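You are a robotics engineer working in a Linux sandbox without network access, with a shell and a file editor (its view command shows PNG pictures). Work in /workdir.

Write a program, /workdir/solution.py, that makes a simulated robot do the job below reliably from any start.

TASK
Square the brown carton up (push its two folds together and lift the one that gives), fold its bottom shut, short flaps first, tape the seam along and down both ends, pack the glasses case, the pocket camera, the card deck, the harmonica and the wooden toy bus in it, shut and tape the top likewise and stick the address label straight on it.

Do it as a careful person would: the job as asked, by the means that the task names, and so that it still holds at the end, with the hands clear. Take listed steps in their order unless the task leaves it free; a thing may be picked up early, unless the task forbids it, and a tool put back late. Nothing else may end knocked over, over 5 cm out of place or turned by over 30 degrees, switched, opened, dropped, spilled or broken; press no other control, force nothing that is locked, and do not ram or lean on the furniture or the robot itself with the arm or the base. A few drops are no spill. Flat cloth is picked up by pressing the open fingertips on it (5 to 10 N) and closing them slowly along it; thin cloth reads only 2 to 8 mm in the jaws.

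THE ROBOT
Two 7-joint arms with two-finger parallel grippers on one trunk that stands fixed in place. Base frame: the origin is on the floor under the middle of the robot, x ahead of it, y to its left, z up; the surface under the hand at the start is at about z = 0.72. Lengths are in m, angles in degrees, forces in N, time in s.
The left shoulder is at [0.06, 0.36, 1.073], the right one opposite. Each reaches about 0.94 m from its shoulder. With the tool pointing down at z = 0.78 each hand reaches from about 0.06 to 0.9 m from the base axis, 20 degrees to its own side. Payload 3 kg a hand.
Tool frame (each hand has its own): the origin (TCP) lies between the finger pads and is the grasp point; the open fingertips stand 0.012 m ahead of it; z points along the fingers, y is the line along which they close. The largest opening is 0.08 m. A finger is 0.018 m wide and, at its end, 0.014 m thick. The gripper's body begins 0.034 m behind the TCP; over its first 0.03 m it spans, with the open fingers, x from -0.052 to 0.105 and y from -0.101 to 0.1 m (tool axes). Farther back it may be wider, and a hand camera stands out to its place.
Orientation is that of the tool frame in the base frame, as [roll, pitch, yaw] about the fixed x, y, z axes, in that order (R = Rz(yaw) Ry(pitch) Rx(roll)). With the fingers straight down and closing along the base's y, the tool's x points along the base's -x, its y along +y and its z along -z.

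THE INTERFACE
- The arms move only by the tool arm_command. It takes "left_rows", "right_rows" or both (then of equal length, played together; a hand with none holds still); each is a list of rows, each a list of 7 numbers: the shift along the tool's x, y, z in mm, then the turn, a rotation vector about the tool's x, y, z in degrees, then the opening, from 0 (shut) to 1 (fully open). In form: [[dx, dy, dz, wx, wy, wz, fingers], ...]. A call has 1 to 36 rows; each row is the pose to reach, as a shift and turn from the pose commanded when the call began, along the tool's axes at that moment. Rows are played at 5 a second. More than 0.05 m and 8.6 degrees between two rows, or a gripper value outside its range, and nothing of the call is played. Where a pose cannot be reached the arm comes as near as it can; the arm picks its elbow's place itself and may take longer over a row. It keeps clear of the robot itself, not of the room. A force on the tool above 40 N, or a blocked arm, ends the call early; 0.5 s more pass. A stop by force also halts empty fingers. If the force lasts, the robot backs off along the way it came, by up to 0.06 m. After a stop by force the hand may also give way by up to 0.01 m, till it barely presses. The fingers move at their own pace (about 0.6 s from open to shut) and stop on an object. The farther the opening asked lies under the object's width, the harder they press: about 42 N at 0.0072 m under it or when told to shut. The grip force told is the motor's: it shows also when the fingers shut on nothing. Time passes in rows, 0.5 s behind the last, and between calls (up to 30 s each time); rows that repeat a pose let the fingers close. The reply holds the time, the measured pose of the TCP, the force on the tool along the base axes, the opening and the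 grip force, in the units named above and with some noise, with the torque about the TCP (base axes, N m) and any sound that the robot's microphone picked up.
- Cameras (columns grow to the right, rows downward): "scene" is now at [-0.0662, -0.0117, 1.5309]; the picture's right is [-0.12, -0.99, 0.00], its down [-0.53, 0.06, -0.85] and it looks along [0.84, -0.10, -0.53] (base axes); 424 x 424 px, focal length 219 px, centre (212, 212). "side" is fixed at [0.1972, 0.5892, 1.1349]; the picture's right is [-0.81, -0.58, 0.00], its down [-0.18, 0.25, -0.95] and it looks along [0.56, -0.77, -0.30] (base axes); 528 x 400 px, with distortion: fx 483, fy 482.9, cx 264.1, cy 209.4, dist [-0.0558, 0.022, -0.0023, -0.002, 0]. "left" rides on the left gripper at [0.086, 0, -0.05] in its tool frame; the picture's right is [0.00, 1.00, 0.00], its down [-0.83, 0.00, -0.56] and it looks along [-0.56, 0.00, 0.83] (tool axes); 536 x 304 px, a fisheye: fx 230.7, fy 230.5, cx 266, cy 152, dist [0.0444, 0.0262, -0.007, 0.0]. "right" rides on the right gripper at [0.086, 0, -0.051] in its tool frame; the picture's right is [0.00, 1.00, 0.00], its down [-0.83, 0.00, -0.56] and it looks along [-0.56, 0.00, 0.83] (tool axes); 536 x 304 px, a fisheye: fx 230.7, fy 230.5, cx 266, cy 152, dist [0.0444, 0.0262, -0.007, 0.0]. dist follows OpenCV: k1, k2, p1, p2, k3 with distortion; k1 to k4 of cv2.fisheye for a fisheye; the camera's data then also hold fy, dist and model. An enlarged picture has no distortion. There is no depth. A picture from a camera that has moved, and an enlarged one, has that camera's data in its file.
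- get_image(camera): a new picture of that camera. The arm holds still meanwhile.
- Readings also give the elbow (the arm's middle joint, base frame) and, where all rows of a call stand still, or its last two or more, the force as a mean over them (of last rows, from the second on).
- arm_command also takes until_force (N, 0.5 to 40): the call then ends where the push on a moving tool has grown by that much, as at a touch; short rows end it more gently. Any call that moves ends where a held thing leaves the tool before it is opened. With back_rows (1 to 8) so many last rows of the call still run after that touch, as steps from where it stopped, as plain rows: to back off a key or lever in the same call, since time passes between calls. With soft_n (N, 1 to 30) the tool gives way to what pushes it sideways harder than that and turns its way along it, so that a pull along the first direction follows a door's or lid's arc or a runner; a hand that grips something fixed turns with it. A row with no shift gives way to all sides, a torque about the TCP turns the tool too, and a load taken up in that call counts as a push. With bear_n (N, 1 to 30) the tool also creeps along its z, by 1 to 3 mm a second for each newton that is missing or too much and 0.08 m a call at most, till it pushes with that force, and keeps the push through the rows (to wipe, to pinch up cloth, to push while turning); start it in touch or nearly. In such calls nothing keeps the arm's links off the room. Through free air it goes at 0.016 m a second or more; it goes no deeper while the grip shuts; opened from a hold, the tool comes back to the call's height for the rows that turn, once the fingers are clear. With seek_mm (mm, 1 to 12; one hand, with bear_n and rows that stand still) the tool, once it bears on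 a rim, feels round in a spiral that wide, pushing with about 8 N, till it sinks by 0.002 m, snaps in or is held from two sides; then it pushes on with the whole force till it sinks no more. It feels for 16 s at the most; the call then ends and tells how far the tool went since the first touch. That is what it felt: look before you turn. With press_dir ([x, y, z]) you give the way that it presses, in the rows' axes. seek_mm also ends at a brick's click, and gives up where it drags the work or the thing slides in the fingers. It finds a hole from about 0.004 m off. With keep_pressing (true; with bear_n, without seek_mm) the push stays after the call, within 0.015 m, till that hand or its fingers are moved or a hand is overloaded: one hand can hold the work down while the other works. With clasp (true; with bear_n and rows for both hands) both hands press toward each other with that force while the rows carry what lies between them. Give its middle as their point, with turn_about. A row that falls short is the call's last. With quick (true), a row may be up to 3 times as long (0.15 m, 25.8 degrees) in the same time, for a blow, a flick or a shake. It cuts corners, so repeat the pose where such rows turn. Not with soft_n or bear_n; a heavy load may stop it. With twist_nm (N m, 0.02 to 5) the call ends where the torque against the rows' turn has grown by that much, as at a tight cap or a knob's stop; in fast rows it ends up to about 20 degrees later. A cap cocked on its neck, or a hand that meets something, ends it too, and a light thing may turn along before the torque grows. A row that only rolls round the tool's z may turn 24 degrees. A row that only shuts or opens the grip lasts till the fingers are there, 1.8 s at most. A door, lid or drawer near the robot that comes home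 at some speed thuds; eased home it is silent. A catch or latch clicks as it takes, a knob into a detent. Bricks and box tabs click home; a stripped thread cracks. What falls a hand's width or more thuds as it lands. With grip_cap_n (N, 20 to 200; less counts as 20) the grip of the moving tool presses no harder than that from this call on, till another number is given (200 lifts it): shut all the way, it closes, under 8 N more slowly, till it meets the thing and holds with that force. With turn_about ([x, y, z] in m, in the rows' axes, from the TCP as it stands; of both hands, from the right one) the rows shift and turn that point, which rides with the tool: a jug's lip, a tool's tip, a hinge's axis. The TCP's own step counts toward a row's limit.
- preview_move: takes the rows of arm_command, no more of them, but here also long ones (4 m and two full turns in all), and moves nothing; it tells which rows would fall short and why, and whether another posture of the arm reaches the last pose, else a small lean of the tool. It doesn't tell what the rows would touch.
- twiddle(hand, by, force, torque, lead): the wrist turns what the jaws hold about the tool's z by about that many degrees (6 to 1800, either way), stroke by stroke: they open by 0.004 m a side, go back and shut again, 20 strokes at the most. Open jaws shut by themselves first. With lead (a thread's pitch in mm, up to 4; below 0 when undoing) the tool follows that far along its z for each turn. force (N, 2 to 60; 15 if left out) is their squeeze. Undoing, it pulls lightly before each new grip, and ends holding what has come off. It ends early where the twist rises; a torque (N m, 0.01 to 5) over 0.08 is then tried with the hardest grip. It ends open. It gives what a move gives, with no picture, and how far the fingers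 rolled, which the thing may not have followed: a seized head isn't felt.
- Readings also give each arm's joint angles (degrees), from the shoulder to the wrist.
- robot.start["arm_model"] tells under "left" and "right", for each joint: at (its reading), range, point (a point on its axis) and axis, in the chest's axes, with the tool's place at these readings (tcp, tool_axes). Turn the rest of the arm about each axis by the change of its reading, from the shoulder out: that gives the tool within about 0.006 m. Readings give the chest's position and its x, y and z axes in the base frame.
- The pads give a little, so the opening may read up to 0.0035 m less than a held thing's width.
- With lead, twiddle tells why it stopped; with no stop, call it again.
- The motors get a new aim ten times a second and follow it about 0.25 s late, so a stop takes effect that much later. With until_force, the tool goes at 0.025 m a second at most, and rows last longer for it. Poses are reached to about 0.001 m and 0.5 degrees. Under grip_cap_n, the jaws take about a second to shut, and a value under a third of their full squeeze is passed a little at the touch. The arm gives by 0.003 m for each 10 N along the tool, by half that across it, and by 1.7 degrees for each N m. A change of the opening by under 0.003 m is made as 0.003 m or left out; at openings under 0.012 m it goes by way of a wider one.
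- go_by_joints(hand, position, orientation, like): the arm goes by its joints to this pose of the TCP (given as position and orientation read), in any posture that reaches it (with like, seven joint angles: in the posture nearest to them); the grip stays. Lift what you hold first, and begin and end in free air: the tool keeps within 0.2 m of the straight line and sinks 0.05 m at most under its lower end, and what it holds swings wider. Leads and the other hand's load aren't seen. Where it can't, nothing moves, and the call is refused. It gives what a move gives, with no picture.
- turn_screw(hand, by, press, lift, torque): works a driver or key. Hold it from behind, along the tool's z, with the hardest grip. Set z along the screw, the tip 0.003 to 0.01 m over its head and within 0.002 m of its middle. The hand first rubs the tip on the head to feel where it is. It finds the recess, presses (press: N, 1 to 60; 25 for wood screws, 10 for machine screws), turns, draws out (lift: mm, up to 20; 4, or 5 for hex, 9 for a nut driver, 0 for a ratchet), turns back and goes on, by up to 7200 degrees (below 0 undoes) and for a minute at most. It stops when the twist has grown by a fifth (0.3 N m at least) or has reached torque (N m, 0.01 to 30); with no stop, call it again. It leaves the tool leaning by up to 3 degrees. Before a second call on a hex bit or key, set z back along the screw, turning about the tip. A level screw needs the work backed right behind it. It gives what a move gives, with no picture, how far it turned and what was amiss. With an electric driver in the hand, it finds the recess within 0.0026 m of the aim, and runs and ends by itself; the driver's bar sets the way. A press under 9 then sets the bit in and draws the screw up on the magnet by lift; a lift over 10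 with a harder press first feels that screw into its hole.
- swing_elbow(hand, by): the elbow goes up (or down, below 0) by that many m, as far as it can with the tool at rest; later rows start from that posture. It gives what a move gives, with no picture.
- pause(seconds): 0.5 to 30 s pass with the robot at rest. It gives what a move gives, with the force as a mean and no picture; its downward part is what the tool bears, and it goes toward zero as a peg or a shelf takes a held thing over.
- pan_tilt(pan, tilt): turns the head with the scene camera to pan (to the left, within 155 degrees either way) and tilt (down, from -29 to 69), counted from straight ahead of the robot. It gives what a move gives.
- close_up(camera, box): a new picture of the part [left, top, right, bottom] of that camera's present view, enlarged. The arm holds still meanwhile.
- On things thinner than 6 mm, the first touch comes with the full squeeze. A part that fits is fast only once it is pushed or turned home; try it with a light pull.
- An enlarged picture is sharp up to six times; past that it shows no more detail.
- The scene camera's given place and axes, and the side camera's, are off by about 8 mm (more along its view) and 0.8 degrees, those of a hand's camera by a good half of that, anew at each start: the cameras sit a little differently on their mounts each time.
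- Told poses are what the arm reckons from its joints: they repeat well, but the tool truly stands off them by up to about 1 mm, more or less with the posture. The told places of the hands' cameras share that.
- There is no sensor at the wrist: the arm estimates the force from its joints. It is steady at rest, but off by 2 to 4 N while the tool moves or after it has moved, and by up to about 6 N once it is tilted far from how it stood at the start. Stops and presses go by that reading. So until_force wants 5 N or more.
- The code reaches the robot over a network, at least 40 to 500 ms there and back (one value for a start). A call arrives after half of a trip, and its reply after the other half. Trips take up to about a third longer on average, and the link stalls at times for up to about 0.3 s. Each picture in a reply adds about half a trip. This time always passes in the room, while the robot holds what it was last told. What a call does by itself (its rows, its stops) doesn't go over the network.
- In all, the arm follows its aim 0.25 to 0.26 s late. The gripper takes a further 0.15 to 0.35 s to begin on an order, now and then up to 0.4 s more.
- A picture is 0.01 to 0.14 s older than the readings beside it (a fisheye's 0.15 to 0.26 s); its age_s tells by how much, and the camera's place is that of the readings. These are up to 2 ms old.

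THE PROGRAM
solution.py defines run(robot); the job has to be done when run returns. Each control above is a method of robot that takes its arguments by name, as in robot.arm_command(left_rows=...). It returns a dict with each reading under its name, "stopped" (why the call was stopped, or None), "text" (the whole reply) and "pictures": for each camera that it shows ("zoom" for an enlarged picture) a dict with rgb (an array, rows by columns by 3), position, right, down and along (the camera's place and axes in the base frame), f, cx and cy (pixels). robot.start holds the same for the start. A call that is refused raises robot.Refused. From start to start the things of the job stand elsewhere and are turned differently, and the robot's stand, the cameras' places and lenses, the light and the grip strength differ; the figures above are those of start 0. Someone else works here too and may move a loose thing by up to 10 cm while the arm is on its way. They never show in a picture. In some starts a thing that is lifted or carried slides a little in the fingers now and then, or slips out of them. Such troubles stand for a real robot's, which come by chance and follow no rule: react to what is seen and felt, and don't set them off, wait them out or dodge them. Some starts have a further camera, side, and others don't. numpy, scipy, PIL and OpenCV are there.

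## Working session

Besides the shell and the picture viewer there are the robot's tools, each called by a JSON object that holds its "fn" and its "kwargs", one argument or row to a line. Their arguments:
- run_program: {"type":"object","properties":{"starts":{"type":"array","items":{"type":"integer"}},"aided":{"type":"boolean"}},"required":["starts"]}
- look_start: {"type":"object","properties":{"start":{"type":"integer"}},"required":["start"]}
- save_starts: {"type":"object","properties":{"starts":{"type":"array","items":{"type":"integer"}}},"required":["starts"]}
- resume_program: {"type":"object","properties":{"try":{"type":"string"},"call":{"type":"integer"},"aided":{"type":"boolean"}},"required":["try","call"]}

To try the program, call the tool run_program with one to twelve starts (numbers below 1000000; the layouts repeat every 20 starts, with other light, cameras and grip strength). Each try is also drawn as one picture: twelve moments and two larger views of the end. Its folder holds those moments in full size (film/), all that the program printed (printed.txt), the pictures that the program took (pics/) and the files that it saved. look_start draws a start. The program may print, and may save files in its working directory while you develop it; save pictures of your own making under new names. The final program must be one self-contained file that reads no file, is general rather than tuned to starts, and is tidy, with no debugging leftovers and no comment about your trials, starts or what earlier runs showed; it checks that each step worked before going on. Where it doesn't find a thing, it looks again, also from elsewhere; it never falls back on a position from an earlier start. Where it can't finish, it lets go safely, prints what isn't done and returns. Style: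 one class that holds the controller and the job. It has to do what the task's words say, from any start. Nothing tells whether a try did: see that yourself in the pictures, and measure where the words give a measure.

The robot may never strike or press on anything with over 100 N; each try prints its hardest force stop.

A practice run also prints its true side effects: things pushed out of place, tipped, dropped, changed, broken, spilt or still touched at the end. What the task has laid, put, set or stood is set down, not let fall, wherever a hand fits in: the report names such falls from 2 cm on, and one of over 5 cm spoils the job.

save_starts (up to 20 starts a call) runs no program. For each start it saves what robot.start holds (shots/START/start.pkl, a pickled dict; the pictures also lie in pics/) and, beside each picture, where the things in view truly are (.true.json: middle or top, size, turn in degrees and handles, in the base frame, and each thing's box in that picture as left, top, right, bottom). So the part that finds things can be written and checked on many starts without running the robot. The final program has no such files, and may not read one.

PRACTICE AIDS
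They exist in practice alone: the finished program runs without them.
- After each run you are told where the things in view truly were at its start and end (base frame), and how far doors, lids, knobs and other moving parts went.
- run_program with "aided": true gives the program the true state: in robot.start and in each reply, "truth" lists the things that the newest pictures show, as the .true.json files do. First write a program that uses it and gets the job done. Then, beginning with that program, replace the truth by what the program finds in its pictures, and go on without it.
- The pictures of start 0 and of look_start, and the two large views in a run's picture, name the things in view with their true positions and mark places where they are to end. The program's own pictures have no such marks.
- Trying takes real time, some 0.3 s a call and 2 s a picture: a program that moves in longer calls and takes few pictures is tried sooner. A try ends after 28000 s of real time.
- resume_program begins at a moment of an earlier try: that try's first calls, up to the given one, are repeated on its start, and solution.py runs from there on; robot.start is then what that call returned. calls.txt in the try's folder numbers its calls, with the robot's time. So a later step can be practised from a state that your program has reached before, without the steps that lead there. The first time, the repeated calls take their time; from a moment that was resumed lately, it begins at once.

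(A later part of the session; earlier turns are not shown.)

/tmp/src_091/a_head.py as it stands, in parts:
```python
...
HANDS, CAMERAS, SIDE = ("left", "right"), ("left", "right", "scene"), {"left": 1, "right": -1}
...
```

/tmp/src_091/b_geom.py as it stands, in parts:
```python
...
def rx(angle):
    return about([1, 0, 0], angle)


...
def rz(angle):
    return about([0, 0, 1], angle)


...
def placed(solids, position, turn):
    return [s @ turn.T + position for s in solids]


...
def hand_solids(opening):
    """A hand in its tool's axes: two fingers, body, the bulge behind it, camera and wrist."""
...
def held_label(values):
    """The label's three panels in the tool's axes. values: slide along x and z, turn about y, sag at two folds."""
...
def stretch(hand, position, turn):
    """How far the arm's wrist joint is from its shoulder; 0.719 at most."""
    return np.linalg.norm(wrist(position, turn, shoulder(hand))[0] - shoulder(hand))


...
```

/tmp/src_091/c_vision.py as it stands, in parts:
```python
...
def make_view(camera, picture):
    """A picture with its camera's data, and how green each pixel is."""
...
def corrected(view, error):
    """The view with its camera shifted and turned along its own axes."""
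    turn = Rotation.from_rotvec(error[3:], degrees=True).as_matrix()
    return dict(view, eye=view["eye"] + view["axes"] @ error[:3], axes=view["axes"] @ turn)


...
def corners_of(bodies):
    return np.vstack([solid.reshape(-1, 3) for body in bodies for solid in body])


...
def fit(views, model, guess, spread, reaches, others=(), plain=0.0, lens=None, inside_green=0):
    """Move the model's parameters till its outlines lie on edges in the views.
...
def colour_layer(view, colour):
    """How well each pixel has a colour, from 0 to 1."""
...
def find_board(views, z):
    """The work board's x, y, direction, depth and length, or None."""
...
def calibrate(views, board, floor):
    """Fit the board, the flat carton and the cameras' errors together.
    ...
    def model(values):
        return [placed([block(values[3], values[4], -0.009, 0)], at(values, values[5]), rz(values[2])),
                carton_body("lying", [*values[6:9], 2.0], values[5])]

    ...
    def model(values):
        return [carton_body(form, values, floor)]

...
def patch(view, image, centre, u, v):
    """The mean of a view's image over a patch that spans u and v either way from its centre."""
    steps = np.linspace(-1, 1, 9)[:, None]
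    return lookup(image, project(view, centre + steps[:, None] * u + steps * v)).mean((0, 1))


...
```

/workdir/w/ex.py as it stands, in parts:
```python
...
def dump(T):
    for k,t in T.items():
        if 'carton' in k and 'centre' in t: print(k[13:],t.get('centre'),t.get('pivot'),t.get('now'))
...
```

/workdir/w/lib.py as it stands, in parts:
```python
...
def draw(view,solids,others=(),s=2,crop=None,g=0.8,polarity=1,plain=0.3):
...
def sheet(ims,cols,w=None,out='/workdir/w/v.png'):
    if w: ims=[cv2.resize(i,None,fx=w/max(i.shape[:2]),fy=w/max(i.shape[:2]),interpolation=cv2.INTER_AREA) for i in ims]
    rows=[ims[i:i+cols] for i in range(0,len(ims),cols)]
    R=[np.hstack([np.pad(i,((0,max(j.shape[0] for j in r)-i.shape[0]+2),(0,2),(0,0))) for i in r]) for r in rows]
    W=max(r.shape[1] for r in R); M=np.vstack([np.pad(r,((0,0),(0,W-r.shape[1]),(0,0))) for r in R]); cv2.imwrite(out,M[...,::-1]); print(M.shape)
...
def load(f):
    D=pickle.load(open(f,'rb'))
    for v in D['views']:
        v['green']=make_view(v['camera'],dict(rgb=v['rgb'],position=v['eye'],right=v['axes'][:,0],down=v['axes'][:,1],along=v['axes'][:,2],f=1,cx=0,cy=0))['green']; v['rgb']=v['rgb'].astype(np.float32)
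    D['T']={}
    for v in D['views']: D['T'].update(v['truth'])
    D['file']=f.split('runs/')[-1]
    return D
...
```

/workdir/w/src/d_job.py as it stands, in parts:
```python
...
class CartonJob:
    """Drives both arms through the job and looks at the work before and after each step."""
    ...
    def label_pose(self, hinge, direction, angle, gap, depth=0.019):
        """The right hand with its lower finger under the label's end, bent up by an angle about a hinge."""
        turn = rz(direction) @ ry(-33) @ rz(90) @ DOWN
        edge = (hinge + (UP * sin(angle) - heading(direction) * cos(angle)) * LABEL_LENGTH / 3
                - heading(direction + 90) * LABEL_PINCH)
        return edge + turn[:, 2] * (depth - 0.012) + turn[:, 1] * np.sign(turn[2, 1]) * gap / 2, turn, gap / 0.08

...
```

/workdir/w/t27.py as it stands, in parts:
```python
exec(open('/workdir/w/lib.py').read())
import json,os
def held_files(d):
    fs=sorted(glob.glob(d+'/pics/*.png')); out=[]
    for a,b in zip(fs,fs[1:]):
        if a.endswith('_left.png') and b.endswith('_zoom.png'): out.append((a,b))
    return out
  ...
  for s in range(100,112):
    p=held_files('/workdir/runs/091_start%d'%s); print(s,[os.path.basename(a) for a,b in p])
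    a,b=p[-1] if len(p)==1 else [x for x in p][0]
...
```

```bash
cd /workdir; cat > w/t28.py <<'EOF'
# rebuild held-label views of final-build runs (no pkls) -> /tmp/held/<run>.pkl
exec(open('/workdir/w/lib.py').read())
import json,os
def pic(f):
    j=json.load(open(f[:-4]+'.json')); j['rgb']=cv2.imread(f)[...,::-1]; return j
def hand_of(j):
    r,d,a=(np.array(j[k]) for k in('right','down','along'))
    C=np.column_stack([r,d,a]); T=np.column_stack([[0,1,0],[-.829,0,-.559],[-.559,0,.829]])
    R=C@T.T; u,_,v=np.linalg.svd(R); R=u@v
    return np.array(j['position'])-R@[.086,0,-.0505],R
os.makedirs('/tmp/held',exist_ok=True)
for d in sys.argv[1:]:
    P='/workdir/runs/'+d+'/pics/'
    fs=[f for f in sorted(glob.glob(P+'*.png')) if not os.path.basename(f).startswith('000')]
    views=[]; z=[f for f in fs if f.endswith('zoom.png')][0]; i=fs.index(z)
    zv=make_view('scene',pic(z)); board=find_board([zv],0.72); views=[zv]
    for k in range(4):
        js=[pic(fs[i+1+2*k]),pic(fs[i+2+2*k])]; hs=[hand_of(j) for j in js]
        for cam,j in zip(HANDS,js):
            v=make_view(cam,j)
            for h,(p,R) in zip(HANDS,hs): v['blind']+=placed(hand_solids(1.0)[:3 if h==cam else None],p,R)
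            views.append(v)
    board,floor,carton,errors,share=calibrate(views,board,0.72)
    a,b=[(a,b) for a,b in zip(fs,fs[1:]) if a.endswith('_left.png') and b.endswith('_zoom.png')][0]
    ja=pic(a); p,R=hand_of(ja); hinge=p-[.05,.16,.04]
    hand=CartonJob.label_pose(None,hinge,40,57,0.0)
    V=[corrected(make_view('left',ja),errors['left']),corrected(make_view('scene',pic(b)),errors['scene'])]
    for v in V:
        v['blind']+=placed(hand_solids(1.0)[:3 if v['camera']=='left' else None],p,R)+placed(hand_solids(0.0),*hand[:2])
    print(d,round(share,2),hinge,round(floor,4),stretch('left',p,R),errors['left'],errors['scene'])
    pickle.dump(dict(views=V,hand=hand),open('/tmp/held/%s.pkl'%d,'wb'))
EOF
export OMP_NUM_THREADS=1; (python w/t28.py 091_start10{0,1,2,3,4,5} & python w/t28.py 091_start1{06,07,08,09,10,11}; wait)
cat > w/t29.py <<'EOF'
exec(open('/workdir/w/lib.py').read())
ims=[]
for f in sorted(glob.glob('/tmp/held/*.pkl')):
    D=pickle.load(open(f,'rb')); hand=D['hand']; model=lambda values: [placed(held_label(values), *hand[:2])]
    out=[]
    for V in (D['views'],D['views'][:1]):
        R=[fit(V, model, (0, 0, turn, 6, 2),(0.005, 0.005, 6, 6, 6), (0.012, 0.008, 0.005, 0.003, 0.002), plain=1.0) for turn in (0,-10,10,-20,20)]
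        seat,share=max(R,key=lambda r:r[1]); print(f[-7:-4],len(V),seat*[1e3,1e3,1,1,1],round(share,2),[(round(r[0][2],1),round(r[1],2)) for r in R]); out.append(seat)
    for v in D['views']: ims.append(draw(v,model(out[0]),s=2 if v['camera']=='left' else 1,crop=50))
sheet(ims,6,w=300)
EOF
python w/t29.py
```

```text
091_start100 0.88 [ 0.6929 -0.1876  0.9622] 0.729 0.6705823202615808 [ 0.0007 -0.0012  0.0052 -0.148   0.3541  0.1156] [-0.0064  0.0201  0.0128  1.3815  0.3914  0.9397]
091_start101 0.89 [ 0.6915 -0.1893  0.9612] 0.7293 0.670663507272961 [ 0.0017  0.0019  0.006  -0.1358  0.4498  0.3277] [-0.0035  0.0108 -0.0001  0.4406  0.3505  0.4238]
091_start102 0.89 [ 0.6891 -0.1908  0.9647] 0.7299 0.667398131281772 [-0.0004  0.0027 -0.0018  0.4905  0.0215  0.4286] [-0.0042  0.0033  0.0062  0.2873 -0.1033 -0.3981]
091_start103 0.88 [ 0.6876 -0.191   0.9626] 0.73 0.6675405520778261 [ 0.0015  0.0003 -0.0099  0.1754  0.1059  0.296 ] [-0.0045  0.004   0.002   0.3167  0.4168 -1.3377]
091_start104 0.87 [ 0.6938 -0.1897  0.9643] 0.7289 0.6719783084254797 [-0.005   0.0015  0.0075  0.0975  0.0341 -0.5204] [-0.0045  0.0023  0.0127 -0.0256 -0.6489 -0.0331]
091_start105 0.88 [ 0.6871 -0.1918  0.9623] 0.7289 0.6670918578692121 [-0.0066  0.0006  0.0044 -0.0639 -0.0093  0.0509] [-0.006   0.0047  0.0062 -0.1663 -0.5673  0.5772]
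091_start106 0.89 [ 0.691  -0.1909  0.9634] 0.7294 0.6702112035923797 [-0.0033  0.0006  0.0073 -0.0086  0.4613  0.1957] [ 0.0021 -0.005   0.0035  0.3357  0.565  -0.3935]
091_start107 0.89 [ 0.6869 -0.1909  0.9624] 0.7287 0.6663113794754751 [ 0.0043 -0.0014 -0.0045  0.3615  0.2644  0.0885] [ 0.0019  0.0036 -0.0062  0.4094  0.1198 -0.5517]
091_start108 0.89 [ 0.6924 -0.1882  0.963 ] 0.7301 0.6705298241255042 [ 0.0028 -0.0004  0.004   0.1239 -0.0292  0.3862] [-0.0063  0.0028  0.0134  0.1078  0.3599  0.4564]
091_start109 0.88 [ 0.6901 -0.1899  0.9621] 0.729 0.668141760670187 [-0.0073 -0.0011  0.0001 -0.3509  0.3355  0.1136] [-0.003   0.0203 -0.0108  1.0154  0.1556  0.0731]
091_start110 0.89 [ 0.6882 -0.1893  0.9616] 0.729 0.6666190403601914 [-0.0031 -0.0049  0.0057 -0.2902 -0.0637 -0.0966] [ 0.008  -0.0035 -0.0066 -0.0942 -0.458   0.2456]
091_start111 0.85 [ 0.6764 -0.1878  0.9621] 0.7304 0.6565357612515227 [-0.0029  0.0019 -0.0042  0.1139  0.4372 -0.0945] [-0.0101 -0.0032 -0.0183  0.5389  0.3507  0.2691]
100 2 [2.5271 2.0152 0.4045 8.9987 3.1539] 0.86 [(np.float64(1.3), 0.82), (np.float64(0.4), 0.86), (np.float64(1.6), 0.8), (np.float64(-19.9), 0.41), (np.float64(19.1), 0.53)]
100 1 [ 0.6071  1.4456 -0.7263  4.4325  1.3392] 0.98 [(np.float64(-0.5), 0.97), (np.float64(-0.7), 0.98), (np.float64(-0.2), 0.97), (np.float64(-22.1), 0.39), (np.float64(19.0), 0.35)]
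101 2 [ 2.1099  1.678  -0.1569  4.7772  4.8289] 0.95 [(np.float64(-1.2), 0.91), (np.float64(-1.3), 0.91), (np.float64(-0.2), 0.95), (np.float64(-18.4), 0.52), (np.float64(19.5), 0.49)]
101 1 [ 2.0327  1.5118 -0.0416  6.8412  0.2505] 0.91 [(np.float64(-1.2), 0.86), (np.float64(-1.5), 0.86), (np.float64(-0.0), 0.91), (np.float64(-19.3), 0.44), (np.float64(19.4), 0.48)]
102 2 [ 1.3688  2.1669 -0.5422  9.686  -0.6124] 0.98 [(np.float64(-0.2), 0.95), (np.float64(-0.5), 0.98), (np.float64(-0.1), 0.96), (np.float64(-16.3), 0.53), (np.float64(17.9), 0.58)]
102 1 [ 0.1159  2.063  -0.7593  6.6623  1.3941] 1.0 [(np.float64(-0.8), 1.0), (np.float64(-1.1), 1.0), (np.float64(-0.5), 1.0), (np.float64(-19.7), 0.53), (np.float64(18.0), 0.48)]
103 2 [-5.2442  0.7172  0.5471  5.8057  3.468 ] 0.59 [(np.float64(0.5), 0.59), (np.float64(-0.3), 0.59), (np.float64(1.5), 0.59), (np.float64(-15.9), 0.41), (np.float64(19.0), 0.4)]
103 1 [1.4536 0.2253 1.7195 7.2856 3.7622] 0.77 [(np.float64(0.9), 0.76), (np.float64(0.4), 0.74), (np.float64(1.7), 0.77), (np.float64(-17.2), 0.37), (np.float64(19.5), 0.32)]
104 2 [-0.4492  4.2162  0.2885  9.0765  0.8399] 1.0 [(np.float64(0.3), 1.0), (np.float64(0.2), 1.0), (np.float64(0.4), 1.0), (np.float64(-14.1), 0.62), (np.float64(18.7), 0.54)]
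104 1 [-1.2021  4.1593  0.0878  7.2427  2.0527] 1.0 [(np.float64(0.1), 1.0), (np.float64(-0.1), 1.0), (np.float64(0.3), 1.0), (np.float64(-18.0), 0.46), (np.float64(18.2), 0.42)]
105 2 [ 0.0998  0.1618  6.411   9.8215 -0.8972] 0.61 [(np.float64(-0.3), 0.57), (np.float64(-7.6), 0.53), (np.float64(6.4), 0.61), (np.float64(-16.4), 0.51), (np.float64(18.0), 0.48)]
105 1 [1.3596 2.285  3.2017 7.3355 3.5435] 0.78 [(np.float64(0.4), 0.78), (np.float64(-7.2), 0.57), (np.float64(3.2), 0.78), (np.float64(-18.1), 0.52), (np.float64(17.2), 0.45)]
106 2 [ 1.7    -7.3241 -0.0149  8.3134  0.5354] 1.0 [(np.float64(-0.0), 1.0), (np.float64(-0.2), 0.99), (np.float64(6.2), 0.75), (np.float64(-15.9), 0.51), (np.float64(12.3), 0.65)]
106 1 [-0.1141 -7.3652 -0.1675  5.6658  1.6808] 1.0 [(np.float64(-0.2), 1.0), (np.float64(-0.3), 1.0), (np.float64(3.5), 0.8), (np.float64(-19.5), 0.46), (np.float64(17.7), 0.52)]
107 2 [-2.313   0.786  -0.423   4.1806  4.5277] 0.57 [(np.float64(-0.1), 0.57), (np.float64(-0.4), 0.57), (np.float64(3.6), 0.5), (np.float64(-16.0), 0.44), (np.float64(20.7), 0.47)]
107 1 [ 1.23   -0.4186  3.6366  7.8742  3.1772] 0.77 [(np.float64(0.6), 0.71), (np.float64(0.2), 0.7), (np.float64(3.6), 0.77), (np.float64(-18.4), 0.45), (np.float64(21.5), 0.5)]
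108 2 [ 0.7447 -6.0755 -0.0623  6.9336  2.1875] 1.0 [(np.float64(-0.1), 1.0), (np.float64(-0.2), 1.0), (np.float64(3.3), 0.77), (np.float64(-17.7), 0.51), (np.float64(11.5), 0.69)]
108 1 [ 1.0554 -6.0361 -0.6374  5.955   1.2541] 1.0 [(np.float64(-0.6), 1.0), (np.float64(-1.7), 0.98), (np.float64(5.4), 0.56), (np.float64(-17.6), 0.43), (np.float64(16.4), 0.49)]
109 2 [1.5155 1.6989 2.0223 8.1548 4.596 ] 0.68 [(np.float64(-0.8), 0.59), (np.float64(0.2), 0.57), (np.float64(2.0), 0.68), (np.float64(-16.1), 0.54), (np.float64(18.0), 0.47)]
109 1 [-2.8978  1.4438  0.014   5.0868 -1.1203] 0.79 [(np.float64(0.0), 0.79), (np.float64(-1.1), 0.78), (np.float64(1.5), 0.66), (np.float64(-15.7), 0.65), (np.float64(17.5), 0.51)]
110 2 [-0.5364  1.7216  0.1275  8.5349 -0.6106] 1.0 [(np.float64(-1.5), 0.91), (np.float64(-1.7), 0.89), (np.float64(0.1), 1.0), (np.float64(-17.1), 0.55), (np.float64(16.9), 0.55)]
110 1 [-0.2767  1.4266 -1.2801  5.3312  1.1817] 0.95 [(np.float64(-1.6), 0.94), (np.float64(-1.8), 0.94), (np.float64(-1.3), 0.95), (np.float64(-18.4), 0.38), (np.float64(16.2), 0.41)]
111 2 [-4.9425  0.8324  0.2028  5.7978 -0.6865] 0.58 [(np.float64(0.2), 0.58), (np.float64(-1.0), 0.58), (np.float64(6.1), 0.57), (np.float64(-19.2), 0.44), (np.float64(18.3), 0.45)]
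111 1 [-5.2263  0.8596  0.9688  7.9177 -0.265 ] 0.83 [(np.float64(1.0), 0.83), (np.float64(0.7), 0.83), (np.float64(1.9), 0.77), (np.float64(-19.6), 0.49), (np.float64(19.4), 0.43)]
(1208, 1598, 3)
```

View /workdir/w/v.png

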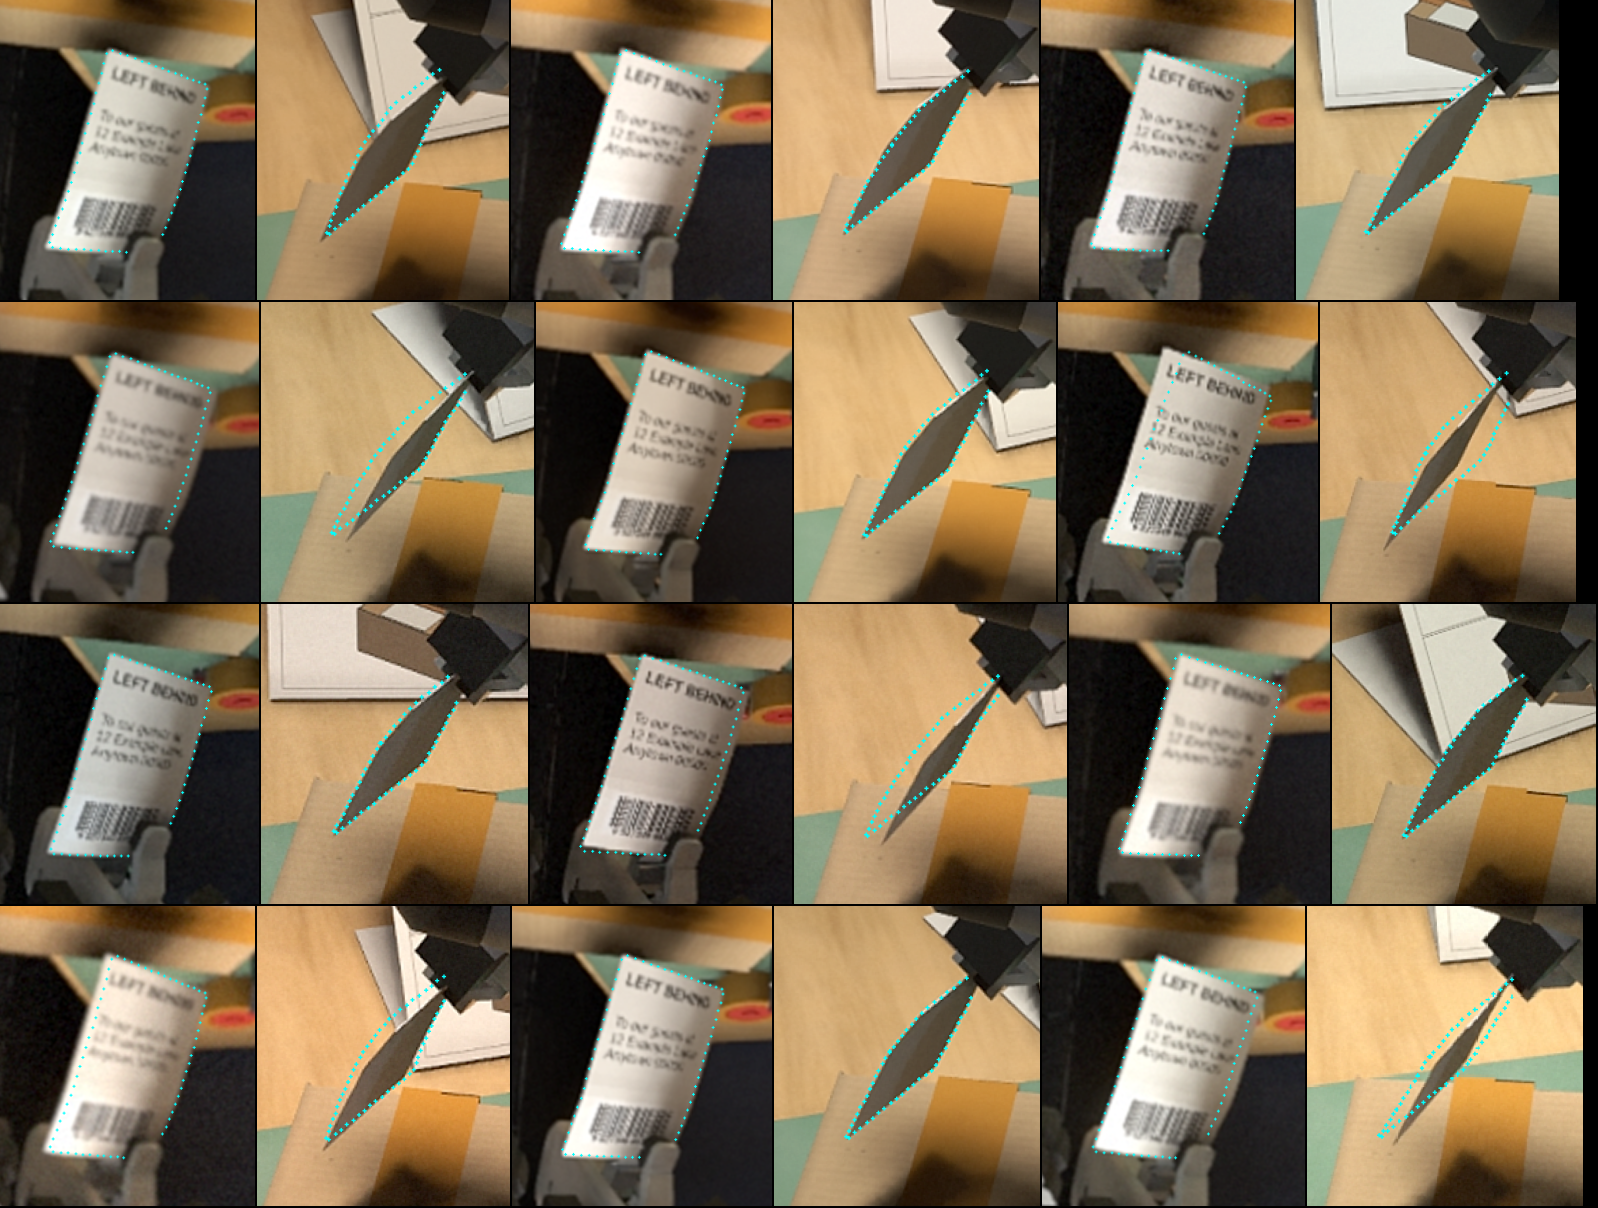

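```bash
cd /workdir; python - <<'EOF'
import json,glob
S=set()
for f in sorted(glob.glob('shots/*/pics/000_scene.true.json')):
    t=json.load(open(f)); t=t['things'] if isinstance(t,dict) else t
    for x in t:
        if 'label' in x['name'] and 'feeder' not in x['name']: print(f.split('/')[1],x['name'],x.get('size'),end='; ')
EOF
cat > w/t29.py <<'EOF'
exec(open('/workdir/w/lib.py').read())
ims=[]
def held2(v): return placed(held_label(v[:5]),np.zeros(3),rz(v[5])@rx(v[6]))
for f in sorted(glob.glob('/tmp/held/*.pkl')):
    D=pickle.load(open(f,'rb')); hand=D['hand']; model=lambda values: [placed(held2(values), *hand[:2])]
    out=[]
    for V in (D['views'],D['views'][:1]):
        R=[fit(V, model, (0, 0, turn, 6, 2,roll,0),(0.005, 0.005, 6, 6, 6,10,3), (0.012, 0.008, 0.005, 0.003, 0.002), plain=1.0) for turn in (0,-10,10) for roll in (0,-15,15)]
        seat,share=max(R,key=lambda r:r[1]); print(f[-7:-4],len(V),(seat*[1e3,1e3,1,1,1,1,1]).round(1),round(share,2),' '.join('%.1f/%.0f/%.2f'%(r[0][2],r[0][5],r[1]) for r in R)); out.append(seat)
    for v in D['views']: ims.append(draw(v,model(out[0]),s=2 if v['camera']=='left' else 1,crop=50))
sheet(ims,6,w=300)
EOF
echo; OMP_NUM_THREADS=1 python w/t29.py
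```

```text
0 address label [0.076, 0.114, 0.0]; 1 address label [0.076, 0.114, 0.0]; 10 address label [0.076, 0.114, 0.0]; 11 address label [0.076, 0.114, 0.0]; 12 address label [0.076, 0.114, 0.0]; 13 address label [0.076, 0.114, 0.0]; 14 address label [0.076, 0.114, 0.0]; 15 address label [0.076, 0.114, 0.0]; 16 address label [0.076, 0.114, 0.0]; 17 address label [0.076, 0.114, 0.0]; 18 address label [0.076, 0.114, 0.0]; 19 address label [0.076, 0.114, 0.0]; 2 address label [0.076, 0.114, 0.0]; 3 address label [0.076, 0.114, 0.0]; 4 address label [0.076, 0.114, 0.0]; 5 address label [0.076, 0.114, 0.0]; 6 address label [0.076, 0.114, 0.0]; 7 address label [0.076, 0.114, 0.0]; 8 address label [0.076, 0.114, 0.0]; 9 address label [0.076, 0.114, 0.0]; 
100 2 [ 1.6  1.7  1.1  7.5  2.1 -2.1 -1. ] 0.9 1.1/-2/0.90 -3.6/-19/0.60 1.4/11/0.59 0.9/-2/0.88 -10.7/-18/0.53 -6.9/14/0.43 1.2/-2/0.88 1.1/-3/0.81 5.3/11/0.59
100 1 [ 1.8  0.9 -1.   6.2  2.7 -1.9  0.8] 0.92 -1.0/-2/0.92 1.0/-3/0.91 -1.0/-2/0.92 -1.2/-2/0.92 -10.3/-18/0.48 -11.8/18/0.48 1.2/-3/0.89 1.4/-3/0.91 7.3/13/0.78
101 2 [ 1.9  1.9 -0.2  9.   2.8 -0.3  2.3] 0.99 -0.2/-0/0.99 0.1/-18/0.60 -1.2/-0/0.93 -1.4/-0/0.93 -10.5/-18/0.49 0.1/12/0.67 0.5/-0/0.93 4.8/-18/0.61 6.0/10/0.59
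101 1 [ 4.1  0.5 -1.9  6.2  0.2 -2.3  1. ] 0.89 0.4/-4/0.85 0.5/-4/0.86 -1.9/-2/0.89 -2.2/-2/0.89 -11.1/-18/0.50 -8.3/17/0.59 0.9/-4/0.88 1.1/-5/0.71 8.2/13/0.66
102 2 [ 1.   2.  -0.4  6.1  0.6 -0.8 -1.9] 1.0 -0.3/-1/0.99 1.2/-18/0.74 0.7/14/0.63 -0.4/-1/1.00 -9.7/-16/0.63 -6.6/15/0.57 -0.2/-1/0.99 7.9/-18/0.68 5.6/11/0.52
102 1 [ 1.1  2.  -1.2  6.8  0.3 -1.4 -0.2] 0.98 -1.2/-1/0.98 -1.2/-2/0.98 -1.1/-1/0.98 -1.4/-1/0.98 -7.6/-12/0.62 -9.4/11/0.62 -0.7/-1/0.98 6.4/-11/0.67 7.3/12/0.77
103 2 [-1.1  0.7  0.2  8.4  1.7 -6.6  1. ] 0.95 0.2/-7/0.95 -1.3/-14/0.75 -0.8/8/0.57 -1.1/-6/0.88 -1.4/-13/0.70 -9.6/13/0.48 0.5/-7/0.92 0.6/-14/0.70 7.3/8/0.55
103 1 [ 0.  -0.7 -1.7  4.6  1.1 -7.7  0.4] 0.88 -1.7/-8/0.88 -0.1/-11/0.86 1.8/7/0.80 -2.2/-8/0.88 -2.1/-10/0.86 -8.6/12/0.44 2.2/1/0.78 0.6/-11/0.83 7.7/9/0.74
104 2 [-0.6  4.1  0.2  6.7  2.  -0.7 -1.1] 1.0 0.1/-1/0.99 0.2/-17/0.37 1.1/13/0.59 -0.0/-1/0.99 -5.3/-16/0.51 -8.7/15/0.52 0.2/-1/1.00 7.2/-18/0.58 9.9/12/0.55
104 1 [-0.4  4.1 -0.2  7.5  1.2 -1.2 -0.5] 1.0 -0.2/-1/1.00 -0.1/-1/1.00 0.9/11/0.77 -0.4/-1/1.00 -5.9/-12/0.62 -10.7/17/0.55 0.2/-1/1.00 4.3/-1/0.68 9.9/12/0.74
105 2 [-0.7  3.7  0.1 12.   1.9 -7.4  4.8] 0.94 0.1/-7/0.94 -0.6/-11/0.80 0.5/7/0.54 -1.8/-7/0.92 -3.0/-12/0.76 -10.1/17/0.49 0.2/-7/0.94 1.7/-15/0.69 9.2/8/0.53
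105 1 [ 0.4  3.  -1.2  4.4  2.1 -6.5  1. ] 1.0 -1.2/-6/1.00 -1.3/-7/1.00 0.8/7/0.79 -7.3/-6/0.52 -7.4/-16/0.56 -10.0/16/0.62 7.1/6/0.77 0.3/-10/0.88 8.3/8/0.78
106 2 [ 0.6 -7.5  0.3  6.8  0.7 -0.9 -0.9] 1.0 0.3/-1/1.00 -3.4/-18/0.66 -1.3/17/0.56 0.2/-1/1.00 -10.3/-15/0.66 -6.5/16/0.55 4.6/-1/0.74 7.2/-19/0.65 8.0/14/0.50
106 1 [ 1.  -7.4  0.1  6.4  2.1 -1.8 -0.9] 1.0 0.1/-2/1.00 -0.4/-2/0.83 -0.0/-1/1.00 -0.3/-2/1.00 -8.7/-9/0.56 -0.4/-1/1.00 2.2/-3/0.83 6.5/-12/0.55 6.6/14/0.73
107 2 [ 1.   0.6 -0.4  9.7  2.5 -7.2  2.6] 0.99 -0.4/-7/0.99 -0.8/-14/0.73 1.2/14/0.52 -0.7/-7/0.99 -3.1/-14/0.75 -8.9/14/0.49 -0.2/-7/0.99 2.0/-15/0.75 8.8/9/0.53
107 1 [ 1.   0.3 -0.8  5.   1.9 -6.3  0.2] 0.98 -0.8/-6/0.98 -0.9/-7/0.98 1.0/8/0.85 -1.0/-6/0.98 -1.2/-7/0.98 -8.4/13/0.58 0.0/-6/0.97 -0.7/-7/0.98 8.9/9/0.75
108 2 [ 0.8 -6.  -0.1  7.8  1.6  0.2  0.4] 1.0 -0.1/0/1.00 -2.0/-17/0.48 -0.2/1/0.87 -0.2/0/1.00 -5.2/-16/0.46 -5.8/14/0.51 2.9/0/0.76 5.7/-18/0.70 10.0/12/0.50
108 1 [ 2.5 -5.9 -0.4  6.9  3.4 -2.7 -0.5] 0.91 -0.3/-3/0.89 -0.3/-3/0.88 -0.4/-3/0.91 -0.5/-3/0.91 -7.0/-8/0.55 -0.6/2/0.81 1.6/-4/0.82 5.1/-14/0.53 8.0/15/0.59
109 2 [-0.3  1.8  1.3  4.8  2.4 -3.5 -2.8] 0.89 1.3/-3/0.86 0.9/-5/0.86 1.0/8/0.61 1.3/-4/0.89 -7.8/-17/0.74 -7.1/17/0.46 1.5/-3/0.88 4.3/-19/0.72 7.6/10/0.50
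109 1 [ 0.9  0.7 -1.9  5.4  4.  -5.4  1.2] 0.86 -1.9/-5/0.86 1.1/-7/0.85 2.7/8/0.85 -2.2/-5/0.85 -2.2/-5/0.82 -9.3/11/0.47 1.5/-6/0.85 1.5/-7/0.85 7.5/10/0.74
110 2 [-0.2  1.7 -0.1  8.  -0.2 -0.6 -0.1] 1.0 -0.1/-1/1.00 2.4/-18/0.42 1.0/14/0.57 -0.3/-1/0.99 -4.6/-15/0.47 -7.4/14/0.50 0.1/-1/1.00 7.1/-18/0.39 8.2/12/0.51
110 1 [ 1.3  1.5 -2.6  5.8  3.6 -1.5  0.9] 0.91 0.0/-3/0.89 0.1/-3/0.89 1.3/10/0.80 -2.6/-2/0.91 -2.7/-2/0.89 -10.4/15/0.48 0.4/-3/0.89 1.1/-7/0.62 7.3/13/0.75
111 2 [-0.8  0.1 -2.  11.5  3.6 -6.9  5.8] 0.89 -0.5/-7/0.88 -0.8/-11/0.79 1.3/6/0.55 -2.0/-7/0.89 -1.0/-11/0.80 -11.8/16/0.44 4.7/-4/0.68 -0.9/-12/0.83 7.2/7/0.52
111 1 [-0.  -0.  -2.3  3.1  1.6 -7.7  1.7] 0.92 -1.8/-7/0.86 -0.1/-13/0.85 1.4/6/0.85 -2.3/-8/0.92 -1.6/-11/0.80 -10.4/13/0.56 6.0/5/0.75 0.4/-13/0.86 7.7/7/0.77
(1208, 1585, 3)
```

View /workdir/w/v.png

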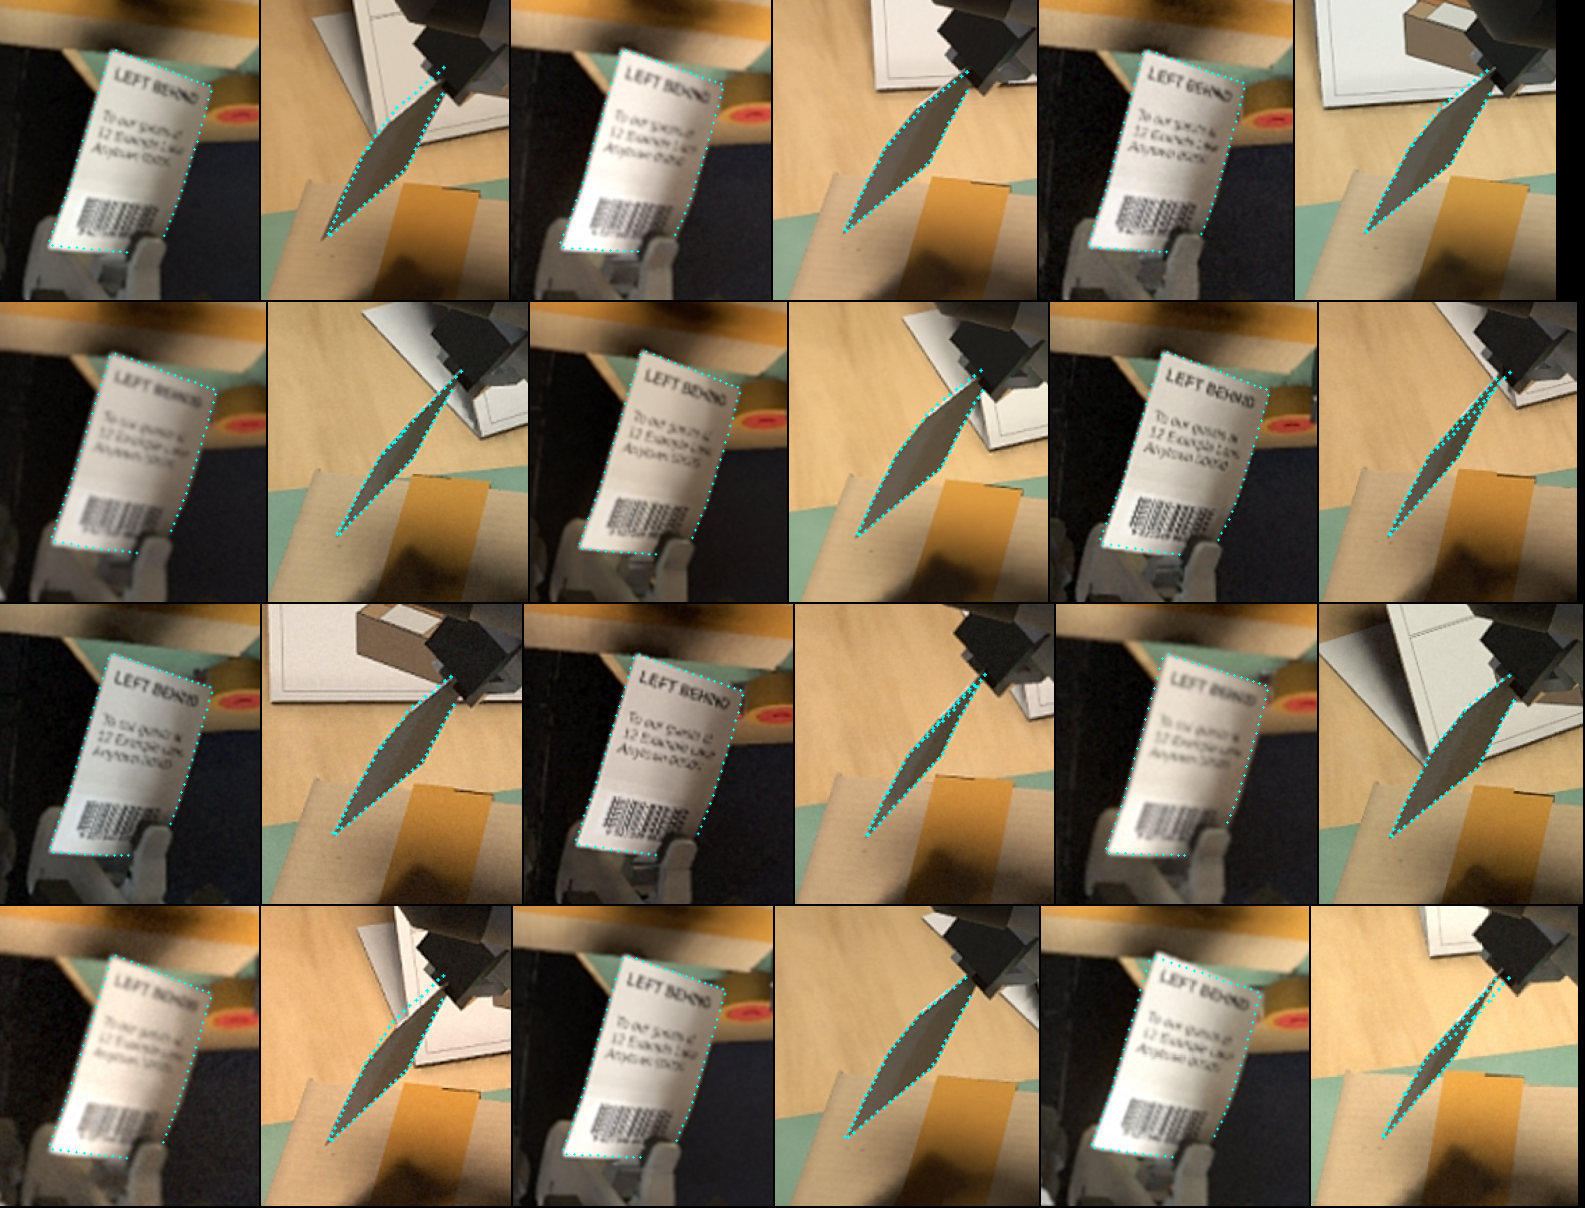

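```bash
cd /workdir; ls runs/*/v*_held.pkl; cat > w/t29.py <<'EOF'
exec(open('/workdir/w/lib.py').read())
ims=[]
def held2(v): return placed(held_label(v[:5]),np.zeros(3),rz(v[5]))
def lens(values,view): return corrected(view,np.r_[0,0,0,values[6:8],0]) if view['camera']=='scene' else view
sets=[]
for f in sorted(glob.glob('/tmp/held/*.pkl')):
    D=pickle.load(open(f,'rb')); sets.append((f[-7:-4],D['views'],D['hand']))
for f in sorted(glob.glob('/workdir/runs/*/v*_held.pkl')):
    D=load(f); sets.append((f.split('/')[-2],D['views'],D['views'][0]['hands']['right']))
for name,V,hand in sets:
    model=lambda values: [placed(held2(values), *hand[:2])]
    W=[dict(V[0],green=1-colour_layer(V[0],'light')),dict(V[1],green=colour_layer(V[1],'light'))]
    for views,plain in ((V,1.0),(W,0.3)):
        t=time.time()
        R=[fit(views, model, (0, 0, turn, 7, 2,roll,0,0),(0.005, 0.005, 6, 3, 3,6,.3,.3), (0.012, 0.008, 0.005, 0.003, 0.002), plain=plain,lens=lens) for turn in (0,-10,10,-20,20) for roll in (0,-8)]
        seat,share=max(R,key=lambda r:r[1]); print(name,plain,(seat*[1e3,1e3,1,1,1,1,1,1]).round(1),round(share,2),' '.join('%.1f/%.0f/%.2f'%(r[0][2],r[0][5],r[1]) for r in R[:6]),'%.1fs'%(time.time()-t))
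    mid=corners_of(model(seat)).mean(0); print('     pale',patch(V[0],colour_layer(V[0],'light'),mid,hand[1][:,0]*.02,hand[1][:,2]*.03).round(2))
    for v in V: ims.append(draw(lens(seat,v),model(seat),s=2 if v['camera']=='left' else 1,crop=50))
sheet(ims,8,w=230)
EOF
OMP_NUM_THREADS=1 python w/t29.py
```

```text
runs/071_start3/v023_held.pkl
runs/071_start3/v036_held.pkl
runs/071_start8/v023_held.pkl
runs/071_start8/v028_held.pkl
runs/071_start8/v037_held.pkl
runs/071_start8/v043_held.pkl
runs/071_start8/v053_held.pkl
runs/071_start8/v059_held.pkl
runs/071_start8/v065_held.pkl
runs/072_start3/v023_held.pkl
runs/072_start3/v032_held.pkl
runs/073_start3/v041_held.pkl
runs/073_start3/v047_held.pkl
runs/073_start3/v053_held.pkl
runs/073_start3/v068_held.pkl
runs/076_start0/v025_held.pkl
runs/076_start0/v034_held.pkl
runs/076_start0/v043_held.pkl
runs/076_start0/v049_held.pkl
runs/076_start0/v055_held.pkl
runs/076_start17/v025_held.pkl
runs/076_start17/v034_held.pkl
runs/076_start17/v043_held.pkl
runs/076_start17/v049_held.pkl
runs/076_start17/v055_held.pkl
runs/076_start2/v025_held.pkl
runs/076_start2/v038_held.pkl
runs/076_start2/v047_held.pkl
runs/076_start2/v053_held.pkl
runs/076_start2/v059_held.pkl
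runs/079_start17/v025_held.pkl
runs/079_start17/v034_held.pkl
runs/079_start17/v043_held.pkl
runs/079_start17/v049_held.pkl
runs/079_start17/v055_held.pkl
runs/079_start17/v072_held.pkl
runs/080_start17/v072_held.pkl
runs/087_start54/v079_held.pkl
runs/089_start54/v079_held.pkl
runs/090_start54/v079_held.pkl
100 1.0 [ 0.2  1.4  0.8  6.4  2.2 -0.5  0.3 -0. ] 1.0 0.6/-1/0.99 0.6/-1/0.99 0.4/-0/0.99 0.4/-1/0.99 0.8/-1/1.00 0.8/-1/1.00 0.6s
100 0.3 [ 0.1  1.5  0.7  6.5  1.9 -0.5  0.3 -0. ] 0.99 0.1/-1/0.97 0.2/-1/0.97 -0.2/-1/0.98 -0.4/-1/0.96 0.7/-1/0.99 0.7/-1/0.99 0.5s
     pale 0.57
101 1.0 [ 2.6  1.4 -0.5  7.4  1.6 -0.4  0.   0.1] 0.99 0.5/-0/0.96 0.5/-1/0.96 0.3/-0/0.98 -0.5/-0/0.99 0.6/-1/0.94 0.6/-1/0.93 0.5s
101 0.3 [ 2.3  2.2  0.1  7.4  1.6 -0.5 -0.   0.1] 0.95 0.0/-0/0.94 0.1/-0/0.95 -0.7/-0/0.92 -0.7/-0/0.92 0.5/-0/0.92 0.5/-1/0.92 0.6s
     pale 0.67
102 1.0 [ 0.5  2.  -0.7  7.4  1.4 -0.6  0.  -0.1] 1.0 -0.7/-1/1.00 -0.7/-1/0.99 -0.8/-1/0.99 -0.8/-1/0.99 -0.5/-1/1.00 -0.5/-1/1.00 0.6s
102 0.3 [ 0.2  1.9 -0.5  7.3  1.3 -0.6  0.1 -0.1] 0.98 -0.7/-1/0.97 -0.7/-1/0.97 -0.9/-1/0.97 -0.9/-1/0.97 -0.5/-1/0.98 -0.5/-1/0.98 0.6s
     pale 0.59
103 1.0 [-0.9  0.7 -0.6  7.2  1.9 -6.6 -0.   0. ] 0.94 0.4/-7/0.93 0.4/-7/0.93 -1.0/-7/0.92 -0.6/-7/0.94 0.7/-7/0.92 0.7/-7/0.92 0.6s
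103 0.3 [-1.5  0.7  0.5  7.3  1.8 -6.7 -0.   0. ] 0.9 -0.8/-7/0.90 -0.3/-7/0.85 -1.0/-7/0.84 -1.0/-7/0.85 0.4/-7/0.89 0.5/-7/0.90 0.6s
     pale 0.51
104 1.0 [-0.9  4.1 -0.   7.7  1.4 -0.5  0.1 -0. ] 1.0 -0.0/-1/1.00 -0.0/-1/1.00 -0.1/-1/1.00 0.1/-1/0.93 0.1/-1/1.00 0.1/-1/1.00 0.6s
104 0.3 [-1.   4.2 -0.1  7.5  1.4 -0.5  0.1 -0. ] 0.98 -0.1/-0/0.98 -0.1/-1/0.98 -0.3/-0/0.98 -0.3/-1/0.98 0.1/-1/0.98 0.1/-1/0.98 0.6s
     pale 0.47
105 1.0 [ 0.4  3.6  0.2  7.2  1.9 -7.4 -0.1  0.2] 0.98 0.3/-7/0.98 0.3/-7/0.98 -0.7/-7/0.98 0.2/-7/0.98 0.4/-7/0.98 0.4/-7/0.98 0.5s
105 0.3 [ 0.5  3.8 -0.1  7.1  1.9 -7.3 -0.1  0.2] 1.0 0.0/-7/0.99 0.1/-7/0.98 -0.1/-7/1.00 -0.1/-7/0.99 0.2/-7/0.98 0.2/-7/0.98 0.5s
     pale 0.54
106 1.0 [ 0.3 -7.5  0.2  6.8  1.9 -0.6  0.  -0.1] 1.0 0.2/-1/1.00 0.2/-1/1.00 0.1/-1/1.00 0.1/-1/1.00 3.9/-1/0.75 0.6/-1/0.88 0.5s
106 0.3 [ 0.2 -7.4  0.1  6.8  1.7 -0.5  0.  -0.1] 1.0 0.1/-1/1.00 0.1/-1/1.00 -0.1/-1/1.00 -0.1/-1/1.00 0.2/-1/0.83 0.2/-1/0.83 0.6s
     pale 0.48
107 1.0 [ 1.3  0.4 -0.1  7.   2.4 -7.4 -0.   0.1] 0.99 -0.1/-7/0.99 -0.1/-7/0.99 -0.2/-7/0.99 -0.2/-7/0.99 -0.0/-7/0.99 -0.0/-7/0.99 0.6s
107 0.3 [ 1.3  0.4 -0.3  6.9  2.3 -7.3  0.   0.1] 0.99 -0.3/-7/0.99 -0.3/-7/0.99 -0.5/-7/0.99 -0.5/-7/0.99 -0.1/-7/0.99 -0.1/-7/0.99 0.6s
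     pale 0.47
108 1.0 [ 0.9 -6.  -0.2  7.2  1.9  0.2 -0.   0. ] 1.0 -0.1/0/0.99 -0.1/0/0.99 -0.2/0/1.00 -0.2/0/1.00 1.7/0/0.79 2.1/0/0.78 0.5s
108 0.3 [ 0.8 -6.  -0.2  7.2  1.8  0.3  0.   0. ] 0.99 -0.2/0/0.99 -0.2/0/0.99 -0.3/0/0.98 -0.3/0/0.99 0.5/0/0.80 0.5/0/0.80 0.6s
     pale 0.57
109 1.0 [-1.1  1.6  0.7  6.6  2.  -3.2  0.2 -0.1] 0.99 0.9/-3/0.95 0.9/-3/0.95 0.7/-3/0.99 0.7/-3/0.99 1.2/-3/0.93 1.2/-3/0.93 0.6s
109 0.3 [-1.2  1.7  0.6  6.6  1.7 -3.2  0.2 -0.1] 0.97 0.6/-3/0.97 0.8/-3/0.94 -0.8/-3/0.88 -0.7/-3/0.88 1.2/-3/0.91 1.2/-3/0.91 0.6s
     pale 0.63
110 1.0 [-0.4  1.8 -0.1  7.3  1.6 -0.5 -0.1 -0.1] 1.0 -0.1/-1/1.00 -0.1/-1/1.00 -0.3/-1/1.00 -0.3/-1/0.99 0.1/-1/0.99 0.1/-1/0.99 0.6s
110 0.3 [-0.6  1.9 -0.1  7.4  1.4 -0.6 -0.1 -0.1] 1.0 -0.1/-1/0.99 -0.1/-1/1.00 -0.8/-0/0.95 -0.8/-1/0.95 0.1/-1/0.99 0.1/-1/0.99 0.6s
     pale 0.59
111 1.0 [-1.   1.1  0.5  7.2  2.  -7.6 -0.1  0.2] 0.89 0.3/-8/0.89 0.3/-8/0.89 -0.2/-7/0.88 -0.2/-8/0.88 0.5/-8/0.88 0.5/-8/0.89 0.6s
111 0.3 [-0.8  1.9 -0.2  7.1  1.9 -7.4 -0.1  0.2] 0.88 -0.2/-7/0.88 -0.2/-7/0.88 -0.5/-7/0.83 -0.5/-7/0.82 0.1/-7/0.87 0.1/-7/0.88 0.6s
     pale 0.68Traceback (most recent call last):
  File "/workdir/w/t29.py", line 12, in <module>
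    W=[dict(V[0],green=1-colour_layer(V[0],'light')),dict(V[1],green=colour_layer(V[1],'light'))]
                                                          ~^^^
IndexError: list index out of range
```

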